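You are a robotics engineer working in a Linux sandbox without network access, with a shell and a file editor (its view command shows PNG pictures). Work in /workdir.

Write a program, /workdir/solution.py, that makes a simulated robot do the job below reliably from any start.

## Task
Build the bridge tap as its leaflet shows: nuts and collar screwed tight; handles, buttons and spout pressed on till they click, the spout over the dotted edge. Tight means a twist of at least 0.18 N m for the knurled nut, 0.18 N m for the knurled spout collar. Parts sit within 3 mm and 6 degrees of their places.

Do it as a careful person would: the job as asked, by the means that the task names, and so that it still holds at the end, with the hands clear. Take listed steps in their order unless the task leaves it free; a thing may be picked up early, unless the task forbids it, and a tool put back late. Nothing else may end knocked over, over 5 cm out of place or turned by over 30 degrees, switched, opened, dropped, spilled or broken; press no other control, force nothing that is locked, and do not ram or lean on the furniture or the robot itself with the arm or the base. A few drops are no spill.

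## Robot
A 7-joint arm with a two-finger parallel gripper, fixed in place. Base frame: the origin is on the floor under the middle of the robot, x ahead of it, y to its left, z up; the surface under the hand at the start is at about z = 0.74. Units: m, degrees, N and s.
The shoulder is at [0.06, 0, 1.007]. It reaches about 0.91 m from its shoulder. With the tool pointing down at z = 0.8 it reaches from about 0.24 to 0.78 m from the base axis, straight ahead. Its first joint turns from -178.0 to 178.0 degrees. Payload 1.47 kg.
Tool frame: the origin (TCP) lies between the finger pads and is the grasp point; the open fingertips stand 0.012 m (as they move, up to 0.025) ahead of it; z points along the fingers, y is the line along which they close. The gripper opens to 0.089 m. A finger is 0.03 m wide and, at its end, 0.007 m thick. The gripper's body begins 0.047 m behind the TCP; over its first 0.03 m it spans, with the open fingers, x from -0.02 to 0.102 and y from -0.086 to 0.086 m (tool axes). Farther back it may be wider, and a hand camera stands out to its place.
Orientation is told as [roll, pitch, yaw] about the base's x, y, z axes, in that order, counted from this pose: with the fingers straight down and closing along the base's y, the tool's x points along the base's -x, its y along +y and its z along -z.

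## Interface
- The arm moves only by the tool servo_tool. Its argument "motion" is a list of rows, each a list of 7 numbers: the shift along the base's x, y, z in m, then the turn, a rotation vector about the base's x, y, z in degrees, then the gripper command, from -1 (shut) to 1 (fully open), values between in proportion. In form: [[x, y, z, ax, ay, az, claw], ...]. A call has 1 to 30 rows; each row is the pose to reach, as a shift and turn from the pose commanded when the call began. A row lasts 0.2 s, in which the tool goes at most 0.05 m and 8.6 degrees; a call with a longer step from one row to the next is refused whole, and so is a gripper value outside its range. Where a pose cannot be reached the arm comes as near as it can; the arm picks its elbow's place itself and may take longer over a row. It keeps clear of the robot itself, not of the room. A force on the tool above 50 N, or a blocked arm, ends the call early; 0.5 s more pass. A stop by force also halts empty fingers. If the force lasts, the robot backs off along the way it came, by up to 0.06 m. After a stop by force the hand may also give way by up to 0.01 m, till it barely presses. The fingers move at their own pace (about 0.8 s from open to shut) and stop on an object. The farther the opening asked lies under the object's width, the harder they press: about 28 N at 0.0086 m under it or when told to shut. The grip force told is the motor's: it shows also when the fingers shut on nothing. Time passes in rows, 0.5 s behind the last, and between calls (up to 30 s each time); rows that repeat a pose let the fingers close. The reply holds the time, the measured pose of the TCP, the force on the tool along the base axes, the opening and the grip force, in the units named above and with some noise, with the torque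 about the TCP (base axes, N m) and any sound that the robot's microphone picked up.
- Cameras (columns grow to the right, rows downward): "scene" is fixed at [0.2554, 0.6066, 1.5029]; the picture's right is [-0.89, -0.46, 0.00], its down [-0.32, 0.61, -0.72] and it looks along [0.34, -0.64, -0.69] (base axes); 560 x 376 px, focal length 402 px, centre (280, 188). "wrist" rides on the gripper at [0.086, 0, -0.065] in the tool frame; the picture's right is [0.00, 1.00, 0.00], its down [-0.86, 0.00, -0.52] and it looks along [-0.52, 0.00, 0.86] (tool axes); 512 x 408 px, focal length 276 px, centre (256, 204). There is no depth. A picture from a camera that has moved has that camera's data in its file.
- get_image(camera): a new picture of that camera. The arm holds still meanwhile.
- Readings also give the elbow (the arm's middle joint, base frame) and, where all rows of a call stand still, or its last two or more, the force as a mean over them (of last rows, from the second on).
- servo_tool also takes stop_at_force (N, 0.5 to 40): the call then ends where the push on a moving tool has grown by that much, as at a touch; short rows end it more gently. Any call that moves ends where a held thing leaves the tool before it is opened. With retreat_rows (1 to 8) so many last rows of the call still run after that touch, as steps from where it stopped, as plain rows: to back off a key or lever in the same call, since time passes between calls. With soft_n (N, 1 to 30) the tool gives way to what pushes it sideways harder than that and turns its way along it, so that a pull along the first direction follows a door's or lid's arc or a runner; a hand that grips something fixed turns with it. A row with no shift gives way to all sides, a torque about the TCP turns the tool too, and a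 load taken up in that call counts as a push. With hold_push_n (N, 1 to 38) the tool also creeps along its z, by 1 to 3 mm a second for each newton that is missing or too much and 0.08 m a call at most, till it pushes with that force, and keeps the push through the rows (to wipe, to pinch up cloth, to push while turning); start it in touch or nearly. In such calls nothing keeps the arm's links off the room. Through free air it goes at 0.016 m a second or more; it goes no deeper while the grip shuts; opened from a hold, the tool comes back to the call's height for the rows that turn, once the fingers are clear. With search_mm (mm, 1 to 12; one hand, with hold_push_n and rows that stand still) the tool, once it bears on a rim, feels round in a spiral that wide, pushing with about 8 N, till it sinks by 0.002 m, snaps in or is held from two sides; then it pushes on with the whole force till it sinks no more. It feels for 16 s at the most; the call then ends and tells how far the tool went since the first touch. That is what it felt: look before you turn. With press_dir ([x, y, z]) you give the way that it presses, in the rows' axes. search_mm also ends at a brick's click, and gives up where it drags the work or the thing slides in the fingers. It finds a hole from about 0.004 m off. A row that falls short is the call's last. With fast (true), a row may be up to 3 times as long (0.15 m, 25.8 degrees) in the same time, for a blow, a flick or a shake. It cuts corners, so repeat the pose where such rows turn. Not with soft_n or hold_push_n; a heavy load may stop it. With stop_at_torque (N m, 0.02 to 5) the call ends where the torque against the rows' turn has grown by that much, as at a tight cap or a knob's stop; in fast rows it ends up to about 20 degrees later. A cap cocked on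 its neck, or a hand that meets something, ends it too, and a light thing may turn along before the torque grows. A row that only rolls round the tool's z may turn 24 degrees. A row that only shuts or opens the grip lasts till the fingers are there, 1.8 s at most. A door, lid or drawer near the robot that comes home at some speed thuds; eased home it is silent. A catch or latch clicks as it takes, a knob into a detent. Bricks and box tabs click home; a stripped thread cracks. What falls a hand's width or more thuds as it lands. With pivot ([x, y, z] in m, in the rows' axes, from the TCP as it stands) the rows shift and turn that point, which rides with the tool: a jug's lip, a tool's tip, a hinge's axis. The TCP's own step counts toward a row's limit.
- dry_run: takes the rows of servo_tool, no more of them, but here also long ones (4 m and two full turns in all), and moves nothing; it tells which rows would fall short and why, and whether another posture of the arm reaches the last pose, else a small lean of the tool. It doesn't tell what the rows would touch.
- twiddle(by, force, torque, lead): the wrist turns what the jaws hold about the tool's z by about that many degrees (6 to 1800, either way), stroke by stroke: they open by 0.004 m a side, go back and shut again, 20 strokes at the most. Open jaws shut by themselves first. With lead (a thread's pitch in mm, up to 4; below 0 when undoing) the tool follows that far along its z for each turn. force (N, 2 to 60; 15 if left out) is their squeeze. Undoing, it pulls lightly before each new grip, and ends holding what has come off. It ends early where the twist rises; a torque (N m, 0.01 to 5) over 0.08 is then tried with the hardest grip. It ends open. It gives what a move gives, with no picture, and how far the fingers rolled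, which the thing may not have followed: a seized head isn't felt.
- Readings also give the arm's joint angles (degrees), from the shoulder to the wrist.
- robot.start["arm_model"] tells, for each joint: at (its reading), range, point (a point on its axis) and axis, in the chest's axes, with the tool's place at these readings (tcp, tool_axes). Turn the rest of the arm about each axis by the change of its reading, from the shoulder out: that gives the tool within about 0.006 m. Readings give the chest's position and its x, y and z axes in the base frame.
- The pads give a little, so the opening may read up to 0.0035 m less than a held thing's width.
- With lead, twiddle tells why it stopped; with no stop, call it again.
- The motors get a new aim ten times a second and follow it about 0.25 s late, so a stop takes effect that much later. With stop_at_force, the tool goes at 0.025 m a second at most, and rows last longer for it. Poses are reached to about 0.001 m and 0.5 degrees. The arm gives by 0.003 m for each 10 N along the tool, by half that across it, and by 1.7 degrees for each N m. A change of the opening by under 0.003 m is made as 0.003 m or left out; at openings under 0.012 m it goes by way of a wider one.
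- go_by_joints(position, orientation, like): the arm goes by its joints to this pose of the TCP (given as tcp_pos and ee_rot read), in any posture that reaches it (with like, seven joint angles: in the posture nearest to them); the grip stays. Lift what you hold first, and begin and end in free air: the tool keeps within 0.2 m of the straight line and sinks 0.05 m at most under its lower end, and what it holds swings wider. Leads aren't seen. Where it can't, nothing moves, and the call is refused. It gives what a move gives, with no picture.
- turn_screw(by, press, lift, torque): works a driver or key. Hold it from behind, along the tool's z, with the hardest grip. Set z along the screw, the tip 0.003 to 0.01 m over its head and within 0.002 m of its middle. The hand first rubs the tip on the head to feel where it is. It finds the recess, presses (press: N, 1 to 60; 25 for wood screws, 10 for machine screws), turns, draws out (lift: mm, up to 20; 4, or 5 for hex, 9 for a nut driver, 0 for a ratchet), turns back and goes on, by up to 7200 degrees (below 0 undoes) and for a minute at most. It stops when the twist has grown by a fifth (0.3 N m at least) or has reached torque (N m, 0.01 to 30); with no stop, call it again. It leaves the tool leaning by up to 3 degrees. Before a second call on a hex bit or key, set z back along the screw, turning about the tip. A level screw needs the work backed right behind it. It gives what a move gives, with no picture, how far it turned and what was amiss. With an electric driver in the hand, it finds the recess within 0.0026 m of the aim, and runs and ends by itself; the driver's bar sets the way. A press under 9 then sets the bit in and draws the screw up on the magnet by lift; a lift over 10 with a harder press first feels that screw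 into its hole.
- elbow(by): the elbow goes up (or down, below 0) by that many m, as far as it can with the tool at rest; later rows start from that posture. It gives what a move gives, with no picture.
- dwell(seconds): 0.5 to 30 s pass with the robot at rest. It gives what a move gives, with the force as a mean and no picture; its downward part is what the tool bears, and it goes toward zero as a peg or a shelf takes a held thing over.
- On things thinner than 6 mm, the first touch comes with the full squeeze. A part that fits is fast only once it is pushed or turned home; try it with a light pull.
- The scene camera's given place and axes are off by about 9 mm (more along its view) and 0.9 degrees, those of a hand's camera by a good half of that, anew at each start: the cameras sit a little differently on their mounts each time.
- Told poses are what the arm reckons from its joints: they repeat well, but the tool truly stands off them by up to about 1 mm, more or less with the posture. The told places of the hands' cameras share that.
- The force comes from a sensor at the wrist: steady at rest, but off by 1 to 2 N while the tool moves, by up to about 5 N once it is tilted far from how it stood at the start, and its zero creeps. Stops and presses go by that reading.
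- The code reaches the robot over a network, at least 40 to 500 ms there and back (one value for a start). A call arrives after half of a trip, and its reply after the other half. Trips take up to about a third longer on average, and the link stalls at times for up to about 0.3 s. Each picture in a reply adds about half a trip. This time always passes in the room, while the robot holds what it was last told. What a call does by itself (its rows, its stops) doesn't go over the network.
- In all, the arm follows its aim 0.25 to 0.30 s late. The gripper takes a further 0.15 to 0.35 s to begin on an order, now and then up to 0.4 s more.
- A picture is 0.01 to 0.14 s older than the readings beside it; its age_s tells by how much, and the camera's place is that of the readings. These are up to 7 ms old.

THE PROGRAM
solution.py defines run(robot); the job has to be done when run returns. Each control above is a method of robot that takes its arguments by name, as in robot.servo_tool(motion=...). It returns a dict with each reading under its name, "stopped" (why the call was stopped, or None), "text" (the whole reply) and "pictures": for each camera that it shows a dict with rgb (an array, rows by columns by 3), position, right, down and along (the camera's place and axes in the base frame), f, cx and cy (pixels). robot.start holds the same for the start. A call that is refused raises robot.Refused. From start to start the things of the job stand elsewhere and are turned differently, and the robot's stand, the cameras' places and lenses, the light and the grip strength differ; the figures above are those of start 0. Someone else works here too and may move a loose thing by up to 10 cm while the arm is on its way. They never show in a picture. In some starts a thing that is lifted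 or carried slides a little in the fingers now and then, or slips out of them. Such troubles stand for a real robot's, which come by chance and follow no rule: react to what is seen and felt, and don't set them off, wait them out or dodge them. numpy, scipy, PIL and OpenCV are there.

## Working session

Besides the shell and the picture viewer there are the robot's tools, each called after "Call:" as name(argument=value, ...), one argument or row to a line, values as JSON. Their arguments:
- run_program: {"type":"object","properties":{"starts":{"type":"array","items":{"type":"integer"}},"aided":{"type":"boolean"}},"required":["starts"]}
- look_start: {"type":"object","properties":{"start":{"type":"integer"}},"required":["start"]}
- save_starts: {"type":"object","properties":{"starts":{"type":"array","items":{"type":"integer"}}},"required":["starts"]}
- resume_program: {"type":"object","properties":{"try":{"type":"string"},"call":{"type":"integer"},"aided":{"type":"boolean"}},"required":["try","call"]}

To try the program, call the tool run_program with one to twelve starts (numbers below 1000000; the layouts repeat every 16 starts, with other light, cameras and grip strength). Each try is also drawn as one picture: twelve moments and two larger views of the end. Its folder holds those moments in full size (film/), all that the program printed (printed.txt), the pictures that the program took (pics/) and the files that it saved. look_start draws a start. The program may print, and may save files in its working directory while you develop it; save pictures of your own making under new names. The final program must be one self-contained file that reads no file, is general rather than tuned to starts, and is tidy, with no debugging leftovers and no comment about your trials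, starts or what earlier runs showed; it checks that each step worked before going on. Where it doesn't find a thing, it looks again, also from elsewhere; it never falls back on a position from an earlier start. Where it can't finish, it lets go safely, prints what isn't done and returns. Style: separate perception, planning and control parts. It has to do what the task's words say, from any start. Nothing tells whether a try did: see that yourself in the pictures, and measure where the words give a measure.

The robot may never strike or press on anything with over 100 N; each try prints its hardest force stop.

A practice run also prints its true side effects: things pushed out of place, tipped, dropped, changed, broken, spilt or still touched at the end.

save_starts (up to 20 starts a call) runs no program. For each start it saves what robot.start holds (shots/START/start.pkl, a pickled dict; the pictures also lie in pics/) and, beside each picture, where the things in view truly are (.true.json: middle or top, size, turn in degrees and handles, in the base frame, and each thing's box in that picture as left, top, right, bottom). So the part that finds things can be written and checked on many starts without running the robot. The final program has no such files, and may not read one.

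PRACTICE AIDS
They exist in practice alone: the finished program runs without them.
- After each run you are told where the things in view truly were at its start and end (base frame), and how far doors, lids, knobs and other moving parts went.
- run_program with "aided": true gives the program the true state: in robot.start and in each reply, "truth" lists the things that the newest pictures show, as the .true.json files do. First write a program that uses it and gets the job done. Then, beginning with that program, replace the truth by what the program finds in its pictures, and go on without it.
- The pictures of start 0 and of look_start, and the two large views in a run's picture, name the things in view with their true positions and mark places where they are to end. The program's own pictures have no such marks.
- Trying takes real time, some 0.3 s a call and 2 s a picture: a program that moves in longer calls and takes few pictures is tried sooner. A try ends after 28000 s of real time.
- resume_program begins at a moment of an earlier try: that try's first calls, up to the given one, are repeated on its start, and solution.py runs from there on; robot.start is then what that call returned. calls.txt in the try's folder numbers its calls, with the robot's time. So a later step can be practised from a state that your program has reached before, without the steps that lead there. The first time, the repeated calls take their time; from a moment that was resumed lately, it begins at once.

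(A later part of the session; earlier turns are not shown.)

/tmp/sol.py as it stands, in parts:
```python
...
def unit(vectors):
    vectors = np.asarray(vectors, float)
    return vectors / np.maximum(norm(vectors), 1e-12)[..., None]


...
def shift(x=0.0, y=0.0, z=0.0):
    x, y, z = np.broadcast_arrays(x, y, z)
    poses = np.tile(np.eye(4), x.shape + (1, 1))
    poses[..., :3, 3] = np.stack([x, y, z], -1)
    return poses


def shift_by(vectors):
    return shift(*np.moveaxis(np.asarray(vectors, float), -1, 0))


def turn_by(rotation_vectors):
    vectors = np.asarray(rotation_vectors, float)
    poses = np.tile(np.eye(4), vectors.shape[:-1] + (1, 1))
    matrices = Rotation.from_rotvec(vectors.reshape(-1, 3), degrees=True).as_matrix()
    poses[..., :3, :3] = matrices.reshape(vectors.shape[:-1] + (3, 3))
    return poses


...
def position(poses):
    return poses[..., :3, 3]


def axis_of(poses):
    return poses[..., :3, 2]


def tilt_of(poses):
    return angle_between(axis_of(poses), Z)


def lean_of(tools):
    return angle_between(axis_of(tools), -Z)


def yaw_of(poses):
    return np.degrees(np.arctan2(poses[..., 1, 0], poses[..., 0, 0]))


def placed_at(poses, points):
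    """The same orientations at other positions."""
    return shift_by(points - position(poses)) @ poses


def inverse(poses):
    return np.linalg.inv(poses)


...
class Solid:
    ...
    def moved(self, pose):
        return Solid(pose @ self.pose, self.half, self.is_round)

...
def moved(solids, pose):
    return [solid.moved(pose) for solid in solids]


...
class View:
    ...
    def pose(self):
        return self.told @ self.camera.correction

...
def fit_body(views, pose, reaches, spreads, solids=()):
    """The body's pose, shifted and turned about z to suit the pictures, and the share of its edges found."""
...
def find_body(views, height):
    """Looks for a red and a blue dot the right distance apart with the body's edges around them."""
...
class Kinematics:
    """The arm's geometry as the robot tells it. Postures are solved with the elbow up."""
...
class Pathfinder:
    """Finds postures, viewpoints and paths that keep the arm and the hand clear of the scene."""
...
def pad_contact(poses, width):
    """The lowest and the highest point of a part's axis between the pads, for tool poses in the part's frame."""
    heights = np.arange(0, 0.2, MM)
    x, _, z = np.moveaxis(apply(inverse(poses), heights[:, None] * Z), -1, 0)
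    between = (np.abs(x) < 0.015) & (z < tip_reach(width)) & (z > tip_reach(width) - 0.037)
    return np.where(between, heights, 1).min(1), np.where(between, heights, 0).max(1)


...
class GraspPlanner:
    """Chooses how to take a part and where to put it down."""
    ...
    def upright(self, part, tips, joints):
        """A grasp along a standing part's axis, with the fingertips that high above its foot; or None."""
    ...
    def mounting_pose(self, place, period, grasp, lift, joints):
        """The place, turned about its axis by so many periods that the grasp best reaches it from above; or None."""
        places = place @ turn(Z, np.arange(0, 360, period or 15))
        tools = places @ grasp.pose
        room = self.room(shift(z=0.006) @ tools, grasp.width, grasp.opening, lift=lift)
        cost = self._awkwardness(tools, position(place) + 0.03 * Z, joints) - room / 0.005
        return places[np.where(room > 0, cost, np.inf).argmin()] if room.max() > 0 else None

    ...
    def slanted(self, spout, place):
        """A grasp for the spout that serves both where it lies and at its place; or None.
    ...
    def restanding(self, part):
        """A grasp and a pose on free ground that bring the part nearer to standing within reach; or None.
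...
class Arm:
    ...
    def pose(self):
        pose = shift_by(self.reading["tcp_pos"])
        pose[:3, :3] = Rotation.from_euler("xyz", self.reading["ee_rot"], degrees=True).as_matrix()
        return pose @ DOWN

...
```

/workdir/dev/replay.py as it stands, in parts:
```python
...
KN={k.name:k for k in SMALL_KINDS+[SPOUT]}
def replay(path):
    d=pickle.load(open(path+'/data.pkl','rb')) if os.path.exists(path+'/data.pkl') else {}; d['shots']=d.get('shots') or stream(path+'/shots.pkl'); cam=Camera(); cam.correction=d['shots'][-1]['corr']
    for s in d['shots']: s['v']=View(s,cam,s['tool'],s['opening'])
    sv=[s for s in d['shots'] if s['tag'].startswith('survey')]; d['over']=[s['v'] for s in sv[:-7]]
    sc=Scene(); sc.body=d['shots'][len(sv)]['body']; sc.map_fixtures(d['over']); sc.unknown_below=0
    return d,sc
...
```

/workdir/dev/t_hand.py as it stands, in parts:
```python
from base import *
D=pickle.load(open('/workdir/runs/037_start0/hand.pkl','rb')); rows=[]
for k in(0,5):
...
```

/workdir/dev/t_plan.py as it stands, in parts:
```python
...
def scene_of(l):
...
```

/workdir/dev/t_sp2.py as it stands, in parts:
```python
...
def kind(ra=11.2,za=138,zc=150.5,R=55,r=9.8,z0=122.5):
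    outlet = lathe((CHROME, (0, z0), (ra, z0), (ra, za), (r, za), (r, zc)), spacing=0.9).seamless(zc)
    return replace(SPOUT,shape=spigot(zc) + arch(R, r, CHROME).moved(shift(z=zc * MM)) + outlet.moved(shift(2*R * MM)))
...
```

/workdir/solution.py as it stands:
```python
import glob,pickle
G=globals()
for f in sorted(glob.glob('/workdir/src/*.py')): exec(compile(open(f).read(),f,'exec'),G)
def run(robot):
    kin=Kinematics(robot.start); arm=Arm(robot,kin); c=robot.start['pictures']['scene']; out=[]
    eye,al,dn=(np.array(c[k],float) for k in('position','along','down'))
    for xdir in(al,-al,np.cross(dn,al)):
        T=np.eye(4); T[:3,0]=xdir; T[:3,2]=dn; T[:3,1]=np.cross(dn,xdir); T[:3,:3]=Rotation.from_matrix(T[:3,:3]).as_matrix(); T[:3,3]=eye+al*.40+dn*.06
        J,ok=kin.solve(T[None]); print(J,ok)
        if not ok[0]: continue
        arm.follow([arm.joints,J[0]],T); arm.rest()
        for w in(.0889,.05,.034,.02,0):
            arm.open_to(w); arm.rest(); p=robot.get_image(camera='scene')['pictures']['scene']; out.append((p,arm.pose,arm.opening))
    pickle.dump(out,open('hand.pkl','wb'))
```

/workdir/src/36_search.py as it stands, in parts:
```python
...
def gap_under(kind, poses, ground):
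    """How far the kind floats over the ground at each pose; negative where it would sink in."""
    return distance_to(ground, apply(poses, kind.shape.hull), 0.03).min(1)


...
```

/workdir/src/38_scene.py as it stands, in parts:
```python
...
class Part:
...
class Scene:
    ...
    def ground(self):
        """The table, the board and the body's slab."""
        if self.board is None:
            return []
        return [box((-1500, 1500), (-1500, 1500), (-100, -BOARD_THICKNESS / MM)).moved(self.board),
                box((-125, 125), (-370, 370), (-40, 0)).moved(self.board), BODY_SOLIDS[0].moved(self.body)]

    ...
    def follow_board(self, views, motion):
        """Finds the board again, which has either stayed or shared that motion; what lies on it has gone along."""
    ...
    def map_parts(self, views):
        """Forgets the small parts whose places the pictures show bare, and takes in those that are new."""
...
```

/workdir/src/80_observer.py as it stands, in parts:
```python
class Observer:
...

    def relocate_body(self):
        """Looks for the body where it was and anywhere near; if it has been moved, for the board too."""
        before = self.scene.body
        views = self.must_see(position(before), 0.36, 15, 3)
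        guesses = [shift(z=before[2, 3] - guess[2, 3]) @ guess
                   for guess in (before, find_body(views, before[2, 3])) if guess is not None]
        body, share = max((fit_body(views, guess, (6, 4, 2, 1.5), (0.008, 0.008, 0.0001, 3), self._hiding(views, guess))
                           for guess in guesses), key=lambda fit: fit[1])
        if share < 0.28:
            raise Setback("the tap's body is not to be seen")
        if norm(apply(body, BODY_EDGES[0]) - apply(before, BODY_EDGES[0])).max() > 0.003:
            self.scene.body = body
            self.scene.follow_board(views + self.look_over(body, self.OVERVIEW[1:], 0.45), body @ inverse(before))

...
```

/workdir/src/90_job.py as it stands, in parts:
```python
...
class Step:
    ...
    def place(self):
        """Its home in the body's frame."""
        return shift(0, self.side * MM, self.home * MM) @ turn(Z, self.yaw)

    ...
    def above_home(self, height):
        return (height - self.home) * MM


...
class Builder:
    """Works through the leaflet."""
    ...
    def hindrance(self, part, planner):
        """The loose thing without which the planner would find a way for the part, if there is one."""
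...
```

```bash
cd /workdir/dev; cat > t_y.py <<'E'
from replay import *
d,sc=replay('/workdir/runs/036_start212'); sc.mounted=[Part(t.kind,t.place) for t in LEAFLET[:9]]
R=[s for s in d['shots'] if s['tag'].endswith('relocate_body')]; V=[s['v'] for s in R]; print([s['call'] for s in R]); before=R[0]['body']
held=Part(KN[R[0]['held'][0]],R[0]['held'][1])
hid=lambda G:[s for p in sc.mounted for s in moved(p.solids,G)]+[s for v in V for s in moved(held.solids,v.tool)]
for G in(before,find_body(V,before[2,3])):
    b,sh=fit_body(V,shift(z=before[2,3]-G[2,3])@G,(6,4,2,1.5),(.008,.008,.0001,3),hid(G)); print(sh,position(b),yaw_of(b))
sc.body=b; W=[s['v'] for s in d['shots'] if s['tag'].endswith('sweep') and s['call']<1144]
sc.follow_board(V+W,b@inverse(before)); print(position(sc.board),yaw_of(sc.board),sc.loose[0].middle,[(t['name'],t['centre'],t['yaw']) for s in R[-1:] for t in s['truth'] if t['name'][:4] in('tap ','swan')])
for run in('036_start202','036_start218','035_start186','035_start170'):
    d,sc=replay('/workdir/runs/'+run); sc.map_parts(d['over']); sc.loose=[p for p in sc.loose if p.belief>2.5]
    gp=GraspPlanner(Pathfinder(Kinematics(d['start']),sc)); t0=time.time(); r=gp.restanding(sc.loose[0])
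    print(run,gp.paths.kinematics.shoulder,r and (lean_of(r[0].pose),pad_contact(r[0].pose[None],.02),r[1][2,1],position(r[1])),time.time()-t0)
E
OMP_NUM_THREADS=1 python3 t_y.py
```

```text
[840, 843, 848]
0.09581039 [ 0.64  -0.148  0.752] 0.18504528958586075
0.46901867 [ 0.606 -0.172  0.752] -5.172414529261172
[ 0.606 -0.173  0.751] -5.345309667694518 [ 0.669 -0.445  0.862] [('swan neck spout', [0.715, -0.436, 0.86], 42.0), ('tap body', [0.606, -0.172, 0.814], -95.0), ('tap kit board', [0.606, -0.173, 0.808], -95.0)]
036_start202 [0.06  0.    1.007] (np.float64(29.999999999999993), (array([0.104]), array([0.117])), np.float64(1.0), array([ 0.445, -0.071,  0.752])) 0.2926313877105713
036_start218 [0.06  0.    1.007] (np.float64(29.999999999999993), (array([0.121]), array([0.135])), np.float64(1.0), array([ 0.454, -0.071,  0.751])) 0.2959020137786865
035_start186 [ 0.06  -0.     1.007] (np.float64(29.999999999999993), (array([0.101]), array([0.117])), np.float64(1.0), array([ 0.457, -0.112,  0.751])) 0.2812948226928711
035_start170 [0.06  0.    1.007] (np.float64(29.999999999999993), (array([0.104]), array([0.117])), np.float64(1.0), array([ 0.446, -0.08 ,  0.752])) 0.28888511657714844
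```

```bash
cd /workdir/dev; cat > t_plan2.py <<'E'
"plans every pick of every layout with Builder.restand's order of planners"
from t_plan import *
for l in map(int,sys.argv[1:]):
    d,sc=scene_of(l); kin=Kinematics(d['start']); P=Pathfinder(kin,sc); G=[GraspPlanner(P)]+[GraspPlanner(P,(0.005,),m) for m in(.0005,-.001)]; J=np.zeros(7); out=[]; sp=sc.loose[0]
    class B: scene=sc
    for st in LEAFLET[:-1]:
        p=[p for p in sc.loose if p.kind is st.kind][0]; msg=''
        for it in range(6):
            g=G[0].upright(p,st.tips*MM,J) if p.stands else None
            if g:
                if G[0].mounting_pose(sc.body@st.place@shift(z=st.drop),st.kind.period,g,st.above_home(st.brink)+.04-st.drop,J) is None: msg+=' NOMOUNT'
                break
            for n,pl in enumerate([g.restanding for g in G]+[G[1].dragging]):
                r=pl(p)
                if r: break
                h=Builder.hindrance(B,p,pl)
                if h: break
            if not r and not h: msg+=' FAIL'; break
            if not r:
                r=next(filter(None,(g.restanding(h) for g in G)),None); msg+=' H%d(%s%s)'%(n,h.kind.name,'' if r else ' STUCK')
                if not r: break
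                h.pose=r[1]; continue
            msg+=' %d'%n
            if n==3: p.pose=shift_by(r[1])@p.pose; continue
            pl=r[1]; tl=tilt_of(pl); rt=0 if tl<20 else 90 if abs(tl-90)<20 else tl
            pl=placed_at(turn_by(unit(np.cross(axis_of(pl),Z)+1e-9*X)*(tl-rt))@pl,position(pl)); p.pose=shift(z=-gap_under(st.kind,pl[None],sc.ground())[0])@pl
        else: msg+=' LOOP'
        if msg.replace(' 0',''): out.append(st.kind.name+msg)
        sc.loose.remove(p); sc.mounted.append(Part(st.kind,st.place))
    m=''
    for it in range(3):
        g=G[0].slanted(sp,sc.body@LEAFLET[-1].place)
        if g: m+='ok%.0f'%lean_of(g.pose); break
        r=G[0].restanding(sp); m+='r'
        if not r: m+='FAIL'; break
        sp.pose=r[1]
    print(l,out,m,flush=True)
E
(OMP_NUM_THREADS=1 timeout 570 python3 t_plan2.py 0 1 2 3 4 5 6 7 8 > /tmp/a.txt 2>&1 &) ; OMP_NUM_THREADS=1 timeout 570 python3 t_plan2.py 9 10 11 12 13 14 15; sleep 10; cat /tmp/a.txt
```

```text
9 [] ok30
10 ['knurled nut H3(spout) 3 0', 'red button 1'] ok30
11 [] ok45
12 ['valve shroud H0(spout) 0'] ok30
13 [] ok30
14 ['cross handle H0(spout) 0'] ok45
15 ['red cartridge H0(spout) 0'] ok45
0 [] ok30
1 [] ok45
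2 [] ok45
3 [] ok30
4 ['cross handle H0(spout) 0'] ok45
5 [] ok30
6 [] ok45
7 [] ok45
```

```bash
cd /workdir; ls; ls src dev runs | head -120; wc -l src/*.py; cat dev/stub_inject.py; cat dev/harness.py
```

```text
dev
mont.py
pics
runs
shots
solution.py
src
start0
v
dev:
__pycache__
ba.py
base.py
build.py
collect.py
data.py
dims.py
dims2.py
ed.py
exp.py
exp_arm.py
exp_drag.py
exp_fric.py
exp_top.py
handov.py
harness.py
lay.py
lib0.py
lib1.py
mk_cal.py
mk_cand.py
mk_held.py
mk_sp.py
rect.py
replay.py
resume.py
runs
sm.py
st.py
st2.py
stub_inject.py
t_arm.py
t_cal.py
t_col.py
t_fix.py
t_hand.py
t_held.py
t_leaf.py
t_map.py
t_map2.py
t_mem.py
t_one.py
t_plan.py
t_plan2.py
t_prof.py
t_rec.py
t_ring.py
t_sh.py
t_sl.py
t_sp.py
t_sp2.py
t_stat.py
t_swing.py
t_v.py
t_x.py
t_y.py
t_z.py

runs:
002_start1
003_start0
004_start0
006_start0
007_start2
008_start2
009_start2
010_start2
011_start2
012_start2
013_start2
014_start9
015_start32
016_start35
016_start36
016_start39
016_start42
017_start33
017_start34
017_start37
017_start38
017_start40
017_start41
017_start43
017_start44
017_start45
017_start46
017_start47
018_start50
018_start54
019_start50
019_start55
019_start56
019_start59
020_start50
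020_start55
020_start56
021_start64
021_start65
021_start67
021_start68
021_start69
021_start71
021_start72
021_start73
021_start75
021_start76
021_start77
021_start79
022_start10
023_start84
023_start89
023_start90
023_start94
024_start90
025_start100
025_start101
025_start103
025_start106
025_start111
    46 src/00_head.py
   171 src/10_geometry.py
   139 src/20_shapes.py
   149 src/22_kit.py
    50 src/25_hand.py
   210 src/30_view.py
    87 src/34_body.py
   186 src/36_search.py
   239 src/38_scene.py
   100 src/50_kinematics.py
   123 src/55_paths.py
   257 src/58_grasps.py
   244 src/70_control.py
   294 src/80_observer.py
   392 src/90_job.py
  2687 total
VERBOSE=('press','drag')
INJECT=True
exec(compile(open('/workdir/dev/harness.py').read(),'/workdir/dev/harness.py','exec'))
# development wrapper: runs src/*.py with tracing and saves every view
import sys,glob,pickle,time,traceback,functools,os
G=globals()
for f in sorted(glob.glob('/workdir/src/*.py')): exec(compile(open(f).read(),f,'exec'),G)
np.set_printoptions(precision=1,suppress=True,linewidth=200)
S=dict(shots=[],b=None,truth={},calls=0,depth=0)
def fmt(v):
    if isinstance(v,Part): return '<%s %s tilt %.0f %s>'%(v.kind.name,(v.middle*1e3).round(1),tilt_of(v.pose),'b%.1f s%.2f e%.0f'%(v.belief,v.share,v.evidence.get(v.kind,0)))
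    if isinstance(v,(Step,Kind)): return v.name
    if isinstance(v,Grasp): return '<g w%.0f/%.0f lean %.0f>'%(v.width*1e3,v.opening*1e3,lean_of(v.pose))
    if isinstance(v,View): return 'view'
    if isinstance(v,np.ndarray) and v.shape==(4,4): return '%s t%.0f y%.0f'%((position(v)*1e3).round(1),tilt_of(v),yaw_of(v))
    if isinstance(v,np.ndarray): return '' if v.size==7 else str((v*1e3).round(1))
    if isinstance(v,(tuple,list)): return '('+', '.join(map(fmt,v))+')'
    if isinstance(v,float): return '%.4f'%v
    return getattr(v,'__name__',None) or str(v)
def state():
    a=S['b'].arm; r=a.reading
    return 'tcp %s w%.1f F%s'%((position(a.pose)*1e3).round(1),a.opening*1e3,a.force.round(0))
def trace(cls,name,st=False):
    f=getattr(cls,name)
    @functools.wraps(f)
    def g(self,*a,**k):
        t=time.process_time(); c=S['calls']
        try: r=f(self,*a,**k)
        except (Setback,Unfinished) as e:
            print('#%d %ds %s(%s) !! %s | %s'%(S['calls'],S['b'].arm.reading['time_s'],name,', '.join(map(fmt,a)),e,state())); raise
        print('#%d %ds %s(%s) -> %s %s%s'%(S['calls'],S['b'].arm.reading['time_s'],name,', '.join(map(fmt,a)),fmt(r) if r is not None else '',state() if st else '',' cpu%.0f'%(time.process_time()-t) if time.process_time()-t>4 else '')); return r
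    setattr(cls,name,g)
for n in('feel_down','press','screw','grip'): trace(Arm,n,True)
for n in('upright','restanding','slanted','dragging'): trace(GraspPlanner,n)
for n in('inspect','sweep','survey','search_below','uprightness','examine','search_slab'): trace(Observer,n)
for n in('hover_over','hindrance','press_on_top','press_on_arch','regrip','free_seat'): trace(Builder,n)
trace(Mover,'put_down',True); trace(Mover,'drag',True)
_snap=Observer.snap
def snap(self):
    v=_snap(self); fr=[f.name for f in traceback.extract_stack() if '/src/' in f.filename]; b=S['b']
    tag=[n for n in fr if n not in('look','must_see','look_over','keep_trying','build','run','mount','fetch')]
    S['save'](dict(S['pic'],tag='/'.join(tag),tool=v.tool,opening=v.opening,truth=S['last_truth'],step=len(LEAFLET)-len(b.to_do),corr=self.camera.correction.copy(),body=b.scene.body,call=S['calls'],
        held=b.arm.held and (b.arm.held.kind.name,b.arm.held.pose.copy()),joints=b.arm.joints)); return v
Observer.snap=snap
TN={'valve seat':'seat','red cartridge':'red tap','blue cartridge':'blue tap','knurled nut':'nut','valve shroud':'shroud','cross handle':'handle','red button':'red index','blue button':'blue index','spout bush':'bush','spout collar':'collar','spout':'swan'}
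def true_near(p,name=None):
    T=[t for t in S['last_truth'] or [] if not t['name'].startswith('tap ') and (name is None or TN[name] in t['name'])]
    if not T: return 'true ?'
    t=min(T,key=lambda t:norm(np.array(t['centre'])-p)); return ' TRUE %s d%s tilt %s yaw %s'%(t['name'] if name is None else '',((np.array(t['centre'])-p)*1e3).round(1),t.get('tilt'),t.get('yaw'))
def after(cls,name,msg):
    f=getattr(cls,name)
    def g(self,*a,**k):
        b=S['b']; pre=(b.scene.body,b.arm.held and b.arm.held.pose.copy())
        try: return f(self,*a,**k)
        finally: print('   ',name,msg(b,pre,*a))
    setattr(cls,name,g)
K=np.array([1e3,1e3,1e3,1,1,1])
after(Observer,'locate_body',lambda b,pre,v:step_between(pre[0],b.scene.body)*K)
after(Observer,'locate_held',lambda b,pre,v:'%s ref %s %s'%(step_between(pre[1],b.arm.held.pose)*K,b.observer.slip_at_grip is not None and b.observer.slip_at_grip*[1e3,1,1e3],true_near(apply(v.tool,b.arm.held.middle[None])[0],b.arm.held.kind.name)))
after(Observer,'confirm',lambda b,pre,p:fmt(p)+true_near(p.middle))

class Spy:
    def __init__(s,r): s.r=r; s.start=r.start; s.Refused=r.Refused
    def __getattr__(s,n):
        def g(**k):
            S['calls']+=1
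            try: r=getattr(s.r,n)(**k)
            except s.r.Refused as e: print('   REFUSED',n,str(e)[:200]); raise
            if n=='get_image': S['pic']=r['pictures']['wrist']; S['last_truth']=r.get('truth')
            h=[l for l in r['text'].splitlines() if l.startswith('heard') or 'out of reach' in l]
            if h or (r.get('stopped') and 'as much as was asked' not in r['stopped']): print('   #%d'%S['calls'],n,r.get('stopped'),h,r.get('fingers rolled',''))
            return r
        return g
FIRST=G.get('FIRST',0); VERBOSE=G.get('VERBOSE',())
_survey=Observer.survey
def survey(self):
    _survey(self); b=S['b']
    while len(LEAFLET)-len(b.to_do)<FIRST:
        st=b.to_do.pop(0); b.scene.mounted.append(Part(st.kind,st.place))
Observer.survey=survey
_slide=Arm.slide
def slide(self,*a,**k):
    r=_slide(self,*a,**k)
    if sys._getframe(1).f_code.co_name in VERBOSE: print('      ',sys._getframe(1).f_code.co_name,state(),np.round(self.reading['wrist_torque'],2).tolist())
    return r
Arm.slide=slide
_init=Builder.__init__
def init(self,robot): _init(self,robot); S['b']=self
Builder.__init__=init
import random
def inject(start):
    R=random.Random(str(start['pictures']['scene']['position'])); todo={'weak':{R.choice([14,14,-1]),R.choice([2,3,8,9,10,12])},'slip':{R.choice([0,3,5,7,9,11,12,13])}|({14} if R.random()<.5 else set()),'screw':{R.choice([4,5,13])}}
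    print('INJECT',todo); idx=lambda:len(LEAFLET)-len(S['b'].to_do)
    def due(k):
        if idx() in todo[k]: todo[k].remove(idx()); print('   INJECTED',k); return True
    f1=Builder.fasten
    def fasten(self,step,home):
        if due('weak'): self.arm.open_to(self.arm.grasp.opening); self.arm.withdraw(.05); raise Setback('INJECTED not home')
        if due('screw'): self.arm.screw(self.TIGHT,self.THREAD_PITCH,1); self.arm.withdraw(.05); raise Setback('INJECTED not tight')
        return f1(self,step,home)
    Builder.fasten=fasten
    f2=Observer.locate_held
    def locate_held(self,view):
        f2(self,view)
        if due('slip'): raise Setback('INJECTED slip')
    Observer.locate_held=locate_held
_run=run
def run(robot):
    out=sys.stdout; sys.stdout=open('log.txt','w',buffering=1); err=''
    sf=open('shots.pkl','wb'); S['save']=lambda s:(pickle.dump(s,sf),sf.flush())
    if G.get('INJECT'): inject(robot.start)
    try: _run(Spy(robot))
    except Exception as e: traceback.print_exc(file=sys.stdout); err=repr(e)
    finally:
        pickle.dump(dict(shots=S['shots'],start=robot.start),open('data.pkl','wb')); sys.stdout=out
        L=open('log.txt').read().splitlines(); print('mounted',sum(l.startswith('mounted') for l in L),'retries',sum(l.startswith('trying') for l in L),[l[:100] for l in L if l.startswith('stopped')],err,'t%d rss%d'%(S['b'].arm.reading['time_s'],__import__('resource').getrusage(0).ru_maxrss/1024))
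```

```bash
cd /workdir; cp dev/stub_inject.py solution.py; cat src/00_head.py src/22_kit.py src/38_scene.py
```

```text
"""Builds the bridge tap from its kit of loose parts.

The file has six parts:
  geometry    poses and rotations
  models      the shapes of the kit and of the hand
  perception  finds things by laying their outlines and colours over the wrist camera's pictures
  planning    kinematics, clearance, viewpoints, grasps and paths
  control     free moves, guarded moves, gripping, pressing and screwing
  job         the leaflet's steps, each of them checked

Lengths are in metres and angles in degrees, except where a table says millimetres.
"""
from collections import Counter
from contextlib import suppress
from copy import copy
from dataclasses import dataclass, field, replace
from functools import cached_property, lru_cache
from itertools import islice, product

import cv2
import numpy as np
from scipy import ndimage
from scipy.optimize import least_squares
from scipy.sparse.csgraph import dijkstra
from scipy.spatial import ConvexHull
from scipy.spatial.transform import Rotation

MM = 0.001
X, Y, Z = np.eye(3)


class Setback(Exception):
    """A step did not work, and may be tried again after a fresh look."""


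class NoWay(Setback):
    """The arm can't get to where it should."""


class Bump(Setback):
    """The arm has met something that it didn't know of."""


class Unfinished(Exception):
    """The job cannot be carried on."""


@dataclass
class Band:
    """Where a part may be gripped: a stretch along its z, in millimetres."""
    radius: float
    low: float
    high: float
    spins: tuple = tuple(range(0, 360, 15))      # the turns about z at which the pads may close along y
    offset: float = 0.0                          # of the pads' touch along x

    @property
    def width(self):
        return 2 * self.radius * MM


@dataclass(eq=False)
class Kind:
    """A kind of loose part. Its frame has the origin at its foot and z along its axis, as it is mounted."""
    name: str
    shape: Shape
    solids: list
    bands: list                  # the first is the one by which it is mounted
    period: int = 0              # the turn about its axis after which it looks the same; 0 if it is round
    two_faced: bool = False      # looks the same either way up, but for a small chamfer at its foot

    @cached_property
    def height(self):
        return self.shape.points[:, 2].max()

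    @property
    def flip(self):
        """The pose, in its own frame, in which it fills the same space upside down."""
        return shift(z=self.height) @ turn(X, 180)

    @cached_property
    def skin(self):
        """A few hundred points that outline it."""
        return np.concatenate([self.shape.hull, self.shape.points[::len(self.shape.points) // 240]])


def cartridge(name, colour):
    shape = lathe((colour, (0, 0.3), (11.9, 0.3), (11.9, 21.8), (6.6, 21.8)),
                  (BRASS, (6.6, 21.8), (6.6, 29.7), (3.9, 29.7), (3.9, 53.5), (0, 53.5)))
    return Kind(name, shape, [cylinder(12, (0, 22)), cylinder(6.5, (22, 54))], [Band(4, 31, 54), Band(12, 0, 22)])


def button(name, colour):
    shape = lathe((WHITE, (0, 0), (6, 0), (6, 5)),
                  (colour, (6, 5), (10.5, 5), (10.5, 12.5), (7.5, 14.4), (4, 15.6), (0, 16)))
    return Kind(name, shape, [cylinder(10.5, (0, 16))], [Band(10.5, 5, 12.5)])


def cross_handle():
    shape = lathe((CHROME, (4.5, 0), (11.1, 0), (11.1, 27.9), (6.6, 27.9)), (HIDDEN, (6.6, 27.9), (6.3, 22), (0, 22)),
                  (HIDDEN, (0, 18), (4.5, 18), (4.5, 0)))
    arm = lathe((CHROME, (4, 10.5), (3.4, 21.3), (5.5, 21.3), (5.5, 23.6), (4.7, 25.2),
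                 (3.2, 26.3), (1.6, 26.8), (0, 27)))
    solids = [cylinder(11, (0, 28))]
    for angle in (0, 90, 180, 270):
        pose = turn(Z, angle) @ shift(z=18 * MM) @ turn(Y, 90)
        shape += arm.moved(pose)
        solids.append(cylinder(5.5, (10, 27)).moved(pose))
    square, diagonal = (0, 90, 180, 270), (45, 135, 225, 315)
    return Kind("cross handle", shape, solids,
                [Band(11.1, 22, 28), Band(27, 16, 20, square), Band(21.1, 16, 20, diagonal, 14.5)], period=90)


def spigot(top):
    """The spout's lower end, with its two O-rings and its bead, up to that height."""
    return lathe((BRASS, (0, 0), (7.6, 0), (8, 1), (8, 6.8)), (BLACK, (8.2, 6.8), (8.2, 9)),
                 (BRASS, (8, 9), (8, 13.8)), (BLACK, (8.2, 13.8), (8.2, 16)), (BRASS, (8, 16), (8, 42)),
                 (CHROME, (8, 42), (11.8, 42), (11.8, 47), (10, 51), (10, top)), spacing=0.9).seamless(top)


def swan_neck():
    """The spout; its outlet lies along x."""
    outlet = lathe((CHROME, (0, 122.5), (11.5, 122.5), (11.5, 138), (9.8, 138), (9.8, 151)), spacing=0.9).seamless(151)
    shape = spigot(151) + arch(55, 9.8, CHROME).moved(shift(z=151 * MM)) + outlet.moved(shift(110 * MM))
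    bends = [cylinder(10, (-12, 12)).moved(shift(55 * MM, 0, 152 * MM) @ turn(Y, angle) @ shift(-55 * MM))
             for angle in range(10, 180, 20)]
    return Kind("spout", shape, [cylinder(11, (0, 152)), cylinder(11, (122, 152), x=110)] + bends,
                [Band(10, 55, 165)], period=360)


SEAT = Kind("valve seat", lathe((WHITE, (4.4, 0), (11, 0), (12, 1), (12, 10), (4.4, 10)),
                                (HIDDEN, (4.4, 10), (4.4, 0))),
            [cylinder(12, (0, 10))], [Band(12, 0, 10)], two_faced=True)
BUSH = Kind("spout bush",
            lathe((BLACK, (8.8, 0), (10.1, 0), (11, 0.9), (11, 12), (8.8, 12), (8.2, 11.4), (8.2, 0.6), (8.8, 0))),
            [cylinder(11, (0, 12))], [Band(11, 0, 12)], two_faced=True)
NUT = Kind("knurled nut", lathe((BRASS, (15.3, 0), (18.2, 0), (18.2, 13), (7.2, 13)),
                                (HIDDEN, (7.2, 13), (7.2, 10), (15.3, 10), (15.3, 0))),
           [cylinder(18.5, (0, 13))], [Band(18.3, 0, 13)])
SHROUD = Kind("valve shroud",
              lathe((CHROME, (20, 0), (22, 0), (22, 13), (21.7, 16.5), (20.5, 20), (18.2, 23),
                     (15, 25.2), (11, 26.5), (7.3, 27)),
                    (HIDDEN, (7.3, 27), (7.3, 25), (13, 24), (18, 20), (20, 13), (20, 0))),
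              [cylinder(22, (0, 27))], [Band(22, 0, 15)])
COLLAR = Kind("spout collar", lathe((CHROME, (14.5, 0), (17.8, 0), (17.8, 20.9), (9.8, 20.9), (8.7, 19.4)),
                                    (HIDDEN, (8.7, 19.4), (8.7, 14), (14.5, 14), (14.5, 0))),
              [cylinder(18, (0, 21))], [Band(17.8, 0, 21)])
RED_CARTRIDGE, BLUE_CARTRIDGE = cartridge("red cartridge", RED), cartridge("blue cartridge", BLUE)
RED_BUTTON, BLUE_BUTTON = button("red button", RED), button("blue button", BLUE)
HANDLE, SPOUT = cross_handle(), swan_neck()
SPOUT_RISE = 0.047      # how far above its home it can stand in a socket
SPOUT_SWEEP = [cylinder(16, (0, 120)), cylinder(132, (105, 260))]      # holds it however it sits in its socket
SPIGOT = replace(SPOUT, shape=spigot(60))      # what the camera sees best of the held spout
ARCH_TOP = shift(0.055, 0, 0.217) @ turn(Z, 90)      # in the spout's frame, with x across the tube
SMALL_KINDS = [SEAT, RED_CARTRIDGE, BLUE_CARTRIDGE, NUT, SHROUD, HANDLE, RED_BUTTON, BLUE_BUTTON, BUSH, COLLAR]

# The tap body's frame: the origin is on the board under its middle, the dotted edge lies toward -x
# and the red dot toward +y.
NOMINAL_BOARD_HEIGHT = 0.752
RED_SIDE, MIDDLE, BLUE_SIDE = 90, 0, -90
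SPOUT_ON_TAP = shift(z=0.095) @ turn(Z, 180)
DOTS = {RED: np.array([-42, RED_SIDE, 50]) * MM, BLUE: np.array([-42, BLUE_SIDE, 50]) * MM}
BODY_SOLIDS = ([box((-54, 54), (-129, 129), (0, 49.5)), box((-10, 10), (-90, 90), (66, 92)),
                cylinder(17.5, (66, 109.5)), cylinder(13, (109, 122))]
               + [cylinder(radius, zs, y=y) for y in (RED_SIDE, BLUE_SIDE)
                  for radius, zs in ((21.5, (50, 99.5)), (14.5, (99, 111)))])


def body_edges():
    """Points and tangents along the body's plainest edges: socket rims and shoulders, dots and slab."""
    circles = [(0, MIDDLE, 123.1, 13.6), (0, MIDDLE, 123.1, 11.15), (0, MIDDLE, 110, 18.1)]
    for y in (RED_SIDE, BLUE_SIDE):
        circles += [(0, y, 112.1, 15.2), (0, y, 112.1, 13.05), (0, y, 100, 22.15), (-42, y, 50, 8.05)]
    radial = turn(Z, np.arange(0, 360, 9))[:, :3, 0]
    slab = plate(54.2, 129.6, HIDDEN, 6).moved(shift(z=50 * MM))
    rim = slab.creases.any(1)
    rings = [(np.array(middle) + radius * radial) * MM for *middle, radius in circles]
    return (np.concatenate(rings + [slab.points[rim]]),
            np.concatenate([np.cross(Z, radial)] * len(circles) + [slab.creases[rim]]))


BODY_EDGES = body_edges()


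# The board's frame lies like the body's. The spout's stand is part of the board.
BOARD_THICKNESS = 0.012
BOARD_TOP = plate(125, 370, HIDDEN, 12)
STAND_SOLIDS = [box((68, 108), (-230, -190), (0, 35)), box((73, 103), (-335, -305), (0, 125))]
SPOUT_ON_STAND = shift(0.088, -0.21, 0.003) @ turn(Z, -90)

# The leaflet's frame is on the table under the middle of its lower edge, with x toward its back.
LEAFLET_SHEET = plate(148.5, 210, WHITE, 8)
LEAFLET_LEAN = shift(z=0.005) @ turn(Y, -60.3) @ shift(0.1485)
LEAFLET_SOLIDS = [box((-152, 150), (-216, 216), (-12, 1)).moved(LEAFLET_LEAN),
                  box((70, 198), (-216, 216), (0, 120)), box((120, 180), (-216, 216), (0, 215))]

def fit_plate(shape, views, pose, reaches, spreads, solids):
    """The pose of a flat rectangle refined on its rim, and the share of the rim that was found."""
    rim = shape.creases.any(1)

    def rim_matches(trial, reach):
        return [match_edges(view, shape.points[rim], shape.creases[rim], trial, reach, solids) for view in views]

    values, share = fit_edges(rim_matches, lambda values: nudged(pose, values), spreads, reaches)
    return nudged(pose, values), share


def fit_board(views, pose, solids):
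    return fit_plate(BOARD_TOP, views, pose, (10, 6, 3, 2), [0.01, 0.01, 1e-4, 0.01, 0.01, 2], solids)


def find_leaflet(views, board, solids):
    """Looks behind the board for a leaning sheet that is paper inside and wood in front; gives its foot's pose."""
    x, y, yaw = grid(np.arange(0.13, 0.3, 0.01), np.arange(-0.24, 0.241, 0.012), np.arange(-12, 13, 3))
    feet = board @ shift(x, y, -BOARD_THICKNESS) @ turn(Z, yaw)
    inside = apply(LEAFLET_LEAN, np.stack(grid(np.linspace(-0.135, 0.135, 5), np.linspace(-0.197, 0.197, 7), 0), -1))
    outside = apply(LEAFLET_LEAN, np.stack(np.c_[grid(np.linspace(-0.135, 0.135, 7), (-0.223, 0.223), 0),
                                                grid(-0.163, np.linspace(-0.197, 0.197, 9), 0)], -1))
    score = 0
    for view in views:
        paper = blurred(view.finishes[CHROME] - 0.2 * view.free, 2) * view.uncovered(solids)
        for sign, points in ((1, inside), (-1, outside)):
            score += sign * sample(paper, view.project(apply(feet, points))).sum(1)
    return feet[score.argmax()]


def level_map(views, images, cells, solids):
    """The images laid onto the cells and averaged, nearer views counting more; and how well each cell is seen."""
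    total, seen = 0, 0
    for view, image in zip(views, images):
        layers = np.dstack([image, view.free * view.uncovered(solids)])
        values, weights = np.moveaxis(sample(layers, view.project(cells)), -1, 0)
        weights = weights * (0.3 / norm(cells - position(view.pose))) ** 2
        total, seen = total + weights * values, seen + weights
    return total / np.maximum(seen, 1e-6), seen


def find_cloths(views, board, solids):
    """Boxes around the big blue patches beside the board."""
    size = 0.01
    x, y = np.meshgrid(np.arange(-0.6, 0.6, size), np.arange(-0.8, 0.8, size), indexing="ij")
    local = np.stack([x, y, 0 * x], -1)
    blue, seen = level_map(views, [view.finishes[BLUE] for view in views], apply(board, local), solids)
    labels, count = ndimage.label(ndimage.binary_opening((blue > 0.3) & (seen > 0), np.ones((4, 4))))
    patches = [local[labels == label] / MM for label in range(1, count + 1)]
    return [box(*np.transpose([patch.min(0) - 12, patch.max(0) + [12, 12, 90]])).moved(board) for patch in patches]


@dataclass(eq=False)
class Part:
    kind: Kind
    pose: np.ndarray
    belief: float = np.inf                            # log odds that something lies there; infinite if it was put there
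    share: float = 1.0                                # of its edges that was found in place
    evidence: dict = field(default_factory=dict)      # for each kind that it was compared with
    views: list = field(default_factory=list)         # from close by

    @property
    def solids(self):
        return moved(self.kind.solids, self.pose)

    @property
    def middle(self):
        return apply(self.pose, self.kind.shape.middle[None])[0]

    @property
    def stands(self):
        return tilt_of(self.pose) < 1

    def is_at(self, socket):
        return norm(position(self.pose) - position(socket)) < 0.06 and tilt_of(self.pose) < 45

    def promise(self, kind):
        """Rough log odds that a close look will show it to be of that kind."""
        if kind is self.kind:
            return min(self.belief, 1.5)
        if kind not in self.evidence:
            return -np.inf
        lead = self.evidence[self.kind] - self.evidence[kind]
        return min(self.belief, 1.5) - (6 if self.views else 2) - max(lead, 0) / 25


class Scene:
    """What is known of the workplace."""

    LEAST_EVIDENCE = 30
    LEAST_SHARE = 0.27       # of a part's edges that must be found in place

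    def __init__(self):
        self.body = None
        self.board = None
        self.surroundings = []
        self.loose = []
        self.mounted = []            # parts whose poses are given in the body's frame
        self.bare = []               # points where a part was looked for in vain
        self.keep_out = []           # solids around where the spout may be, as long as that isn't known
        self.unknown_below = NOMINAL_BOARD_HEIGHT + 0.27

    def ground(self):
        """The table, the board and the body's slab."""
        if self.board is None:
            return []
        return [box((-1500, 1500), (-1500, 1500), (-100, -BOARD_THICKNESS / MM)).moved(self.board),
                box((-125, 125), (-370, 370), (-40, 0)).moved(self.board), BODY_SOLIDS[0].moved(self.body)]

    def tap(self):
        """The body with what is mounted on it."""
        return moved(BODY_SOLIDS + [solid for part in self.mounted for solid in part.solids], self.body)

    def fixtures(self):
        spouts = [solid for part in self.loose if part.kind is SPOUT for solid in part.solids]
        return self.tap() + moved(STAND_SOLIDS, self.board) + self.surroundings + spouts

    def standing(self, without=None):
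        """Everything that stands on the ground, but for one loose part."""
        if self.board is None:
            return []
        return (self.tap() + moved(STAND_SOLIDS, self.board) + self.surroundings
                + [solid for part in self.loose if part is not without for solid in part.solids])

    def solids(self, without=None):
        return self.ground()[:2] + self.standing(without) + self.keep_out

    def forget(self, part):
        self.loose = [other for other in self.loose if other is not part]

    def map_fixtures(self, views):
        """Finds the board, the spout on its stand, the leaflet and any cloth."""
        solids = moved(BODY_SOLIDS + STAND_SOLIDS + moved(SPOUT.solids, SPOUT_ON_STAND), self.body)
        self.board, _ = fit_board(views, self.body, solids)
        sheet, _ = fit_plate(LEAFLET_SHEET, views, find_leaflet(views, self.board, solids) @ LEAFLET_LEAN,
                             (10, 7, 5, 3, 2), [0.01, 0.01, 0.003, 0.5, 0.5, 2], solids)
        leaflet = moved(LEAFLET_SOLIDS, sheet @ inverse(LEAFLET_LEAN))
        self.surroundings = leaflet + find_cloths(views, self.board, solids + leaflet)
        self.loose = [Part(SPOUT, self.board @ SPOUT_ON_STAND)]

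    def follow_board(self, views, motion):
        """Finds the board again, which has either stayed or shared that motion; what lies on it has gone along."""
        board, _ = max((fit_board(views, guess, self.tap()) for guess in (self.board, motion @ self.board)),
                       key=lambda fit: fit[1])
        for part in self.loose:
            if self._off_board(part) < MM:
                part.pose, part.views = board @ inverse(self.board) @ part.pose, []
        self.board = board

    def _off_board(self, part):
        return self.ground()[1].distance(part.middle * [1, 1, 0] + self.board[2, 3] * Z)

    def map_parts(self, views):
        """Forgets the small parts whose places the pictures show bare, and takes in those that are new."""
        if not views:
            return
        size = 0.003
        x, y = np.meshgrid(np.arange(-0.34, 0.34, size), np.arange(-0.56, 0.56, size), indexing="ij")
        cells = apply(self.board, np.stack([x, y, 0 * x + 0.005], -1))
        fixtures = self.fixtures()
        foreign, seen = level_map(views, [view.foreign for view in views], cells, fixtures)
        seen = seen > 0.2
        foreign = blurred(foreign * seen, 0.006 / size)
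        for part in self.loose:
            near = norm((cells - part.middle)[..., :2]) < 0.014
            if part.kind is not SPOUT and near.any() and seen[near].all() and foreign[near].max() < 0.15:
                self.forget(part)
        peaks = (foreign == ndimage.maximum_filter(foreign, 7)) & (foreign > 0.36)
        for spot in cells[peaks][np.argsort(-foreign[peaks])]:
            showing = sorted((view for view in views if view.shows(spot[None], fixtures)[0]),
                             key=lambda view: norm(position(view.pose) - spot))
            for _ in range(2):
                part = showing and not self._explains(spot, showing) and self.identify(showing[:3], spot)
                if not part or part.share < self.LEAST_SHARE and norm(position(showing[0].pose) - spot) < 0.24:
                    break
                self.loose.append(part)

    def _explains(self, spot, views):
        """Whether one of the cameras sees a known part in front of the spot."""
        distances = np.arange(-0.02, 0.06, 0.004)[:, None]
        rays = np.array([spot + distances * unit(position(view.pose) - spot) for view in views])
        return distance_to([solid for part in self.loose for solid in part.solids], rays).min() < 0.005

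    def identify(self, views, spot, kinds=SMALL_KINDS):
        """The part near the spot that best explains what the known parts leave unexplained; or None."""
        known = [solid for part in self.loose if part.kind is not SPOUT and norm(part.middle - spot) < 0.1
                 for solid in part.solids]
        views, standing, found = [view.without(known) for view in views], self.standing(), []
        for _ in range(2):
            fits = {kind: recognise(kind, views, spot, self.ground()) for kind in kinds}
            scores = {kind: score for kind, (_, score) in fits.items()}
            for kind in sorted(kinds, key=scores.get, reverse=True)[:3]:
                part = Part(kind, fits[kind][0], evidence=scores)
                sunk = -distance_to(standing, apply(part.pose, kind.skin)).min()
                if scores[kind] > self.LEAST_EVIDENCE and sunk < 0.012 and distance_to(standing, part.middle) > 0.003:
                    part.share = fit_part(kind, views, part.pose, [0.001] * 3 + [4] * 3, solids=standing)[1]
                    part.belief = self._belief(part, len(views))
                    found.append(part)
            best = max(found, key=lambda part: part.evidence[part.kind] * part.share, default=None)
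            if best is None or best.share > self.LEAST_SHARE:
                break
            spot = best.middle
        return best

    def _belief(self, part, view_count):
        """Weighs a find's fit against what breeds false ones: a single view, and the clutter beside open board."""
        fullness = part.evidence[part.kind] * MM / part.kind.shape.outlines.length.mean()
        off_board = np.clip(self._off_board(part), 0, 0.13)
        by_fixture = distance_to(self.fixtures(), part.middle) < 0.02
        in_vain = sum(norm(point - part.middle) < 0.025 for point in self.bare)
        return (3.7 * part.share + 1.8 * fullness
                - 24 * off_board - 2.4 * by_fixture - 2.7 * (view_count == 1) - 2.5 * in_vain)

    def refine(self, part, views):
        """Fits a loose part's pose closely; one that is nearly upright is taken to stand on the ground."""
        kind, solids = part.kind, self.standing(part)
        if kind is SPOUT:
            return self._refine_spout(part, views, solids)
        if not part.stands:
            part.pose, _ = fit_part(kind, views, part.pose, [0.001] * 3 + [4] * 3, solids=solids)
        levels = np.array([solid.pose[2, 3] + solid.half[2] for solid in self.ground()])
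        level = levels[np.abs(levels - part.pose[2, 3]).argmin()]
        if tilt_of(part.pose) < 10 and abs(level - part.pose[2, 3]) < 0.004:
            upright = placed_at(turn(Z, yaw_of(part.pose)), part.middle * [1, 1, 0] + level * Z)
            spreads = [0.002, 0.002, 1e-4, 0.001, 0.001, 4 if kind.period else 0.001]
            part.pose, _ = fit_part(kind, views, upright, spreads, (3, 2, 1.5), solids)

    def _refine_spout(self, spout, views, solids):
        """A spout that seems to lie flat is taken to do so, unless that suits the pictures clearly less well."""
        level, free, reaches = [0.003, 0.003, 1e-4, 0.001, 0.001, 2], [0.003] * 3 + [2] * 3, (8, 5, 3, 2, 1.5)
        spout.pose, share = fit_part(SPOUT, views, spout.pose, level if spout.stands else free, reaches, solids)
        if abs(spout.pose[2, 1]) > 0.98:
            flat = (shift_by(spout.middle) @ turn(Z, yaw_of(spout.pose)) @ turn(X, 90.7 * np.sign(spout.pose[2, 1]))
                    @ shift_by(-SPOUT.shape.middle))
            for pose in resting(SPOUT, flat[None], self.ground()):
                pose, flat_share = fit_part(SPOUT, views, pose, level, reaches, solids)
                if flat_share > share - 0.08:
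                    spout.pose, share = pose, flat_share + 0.08
```

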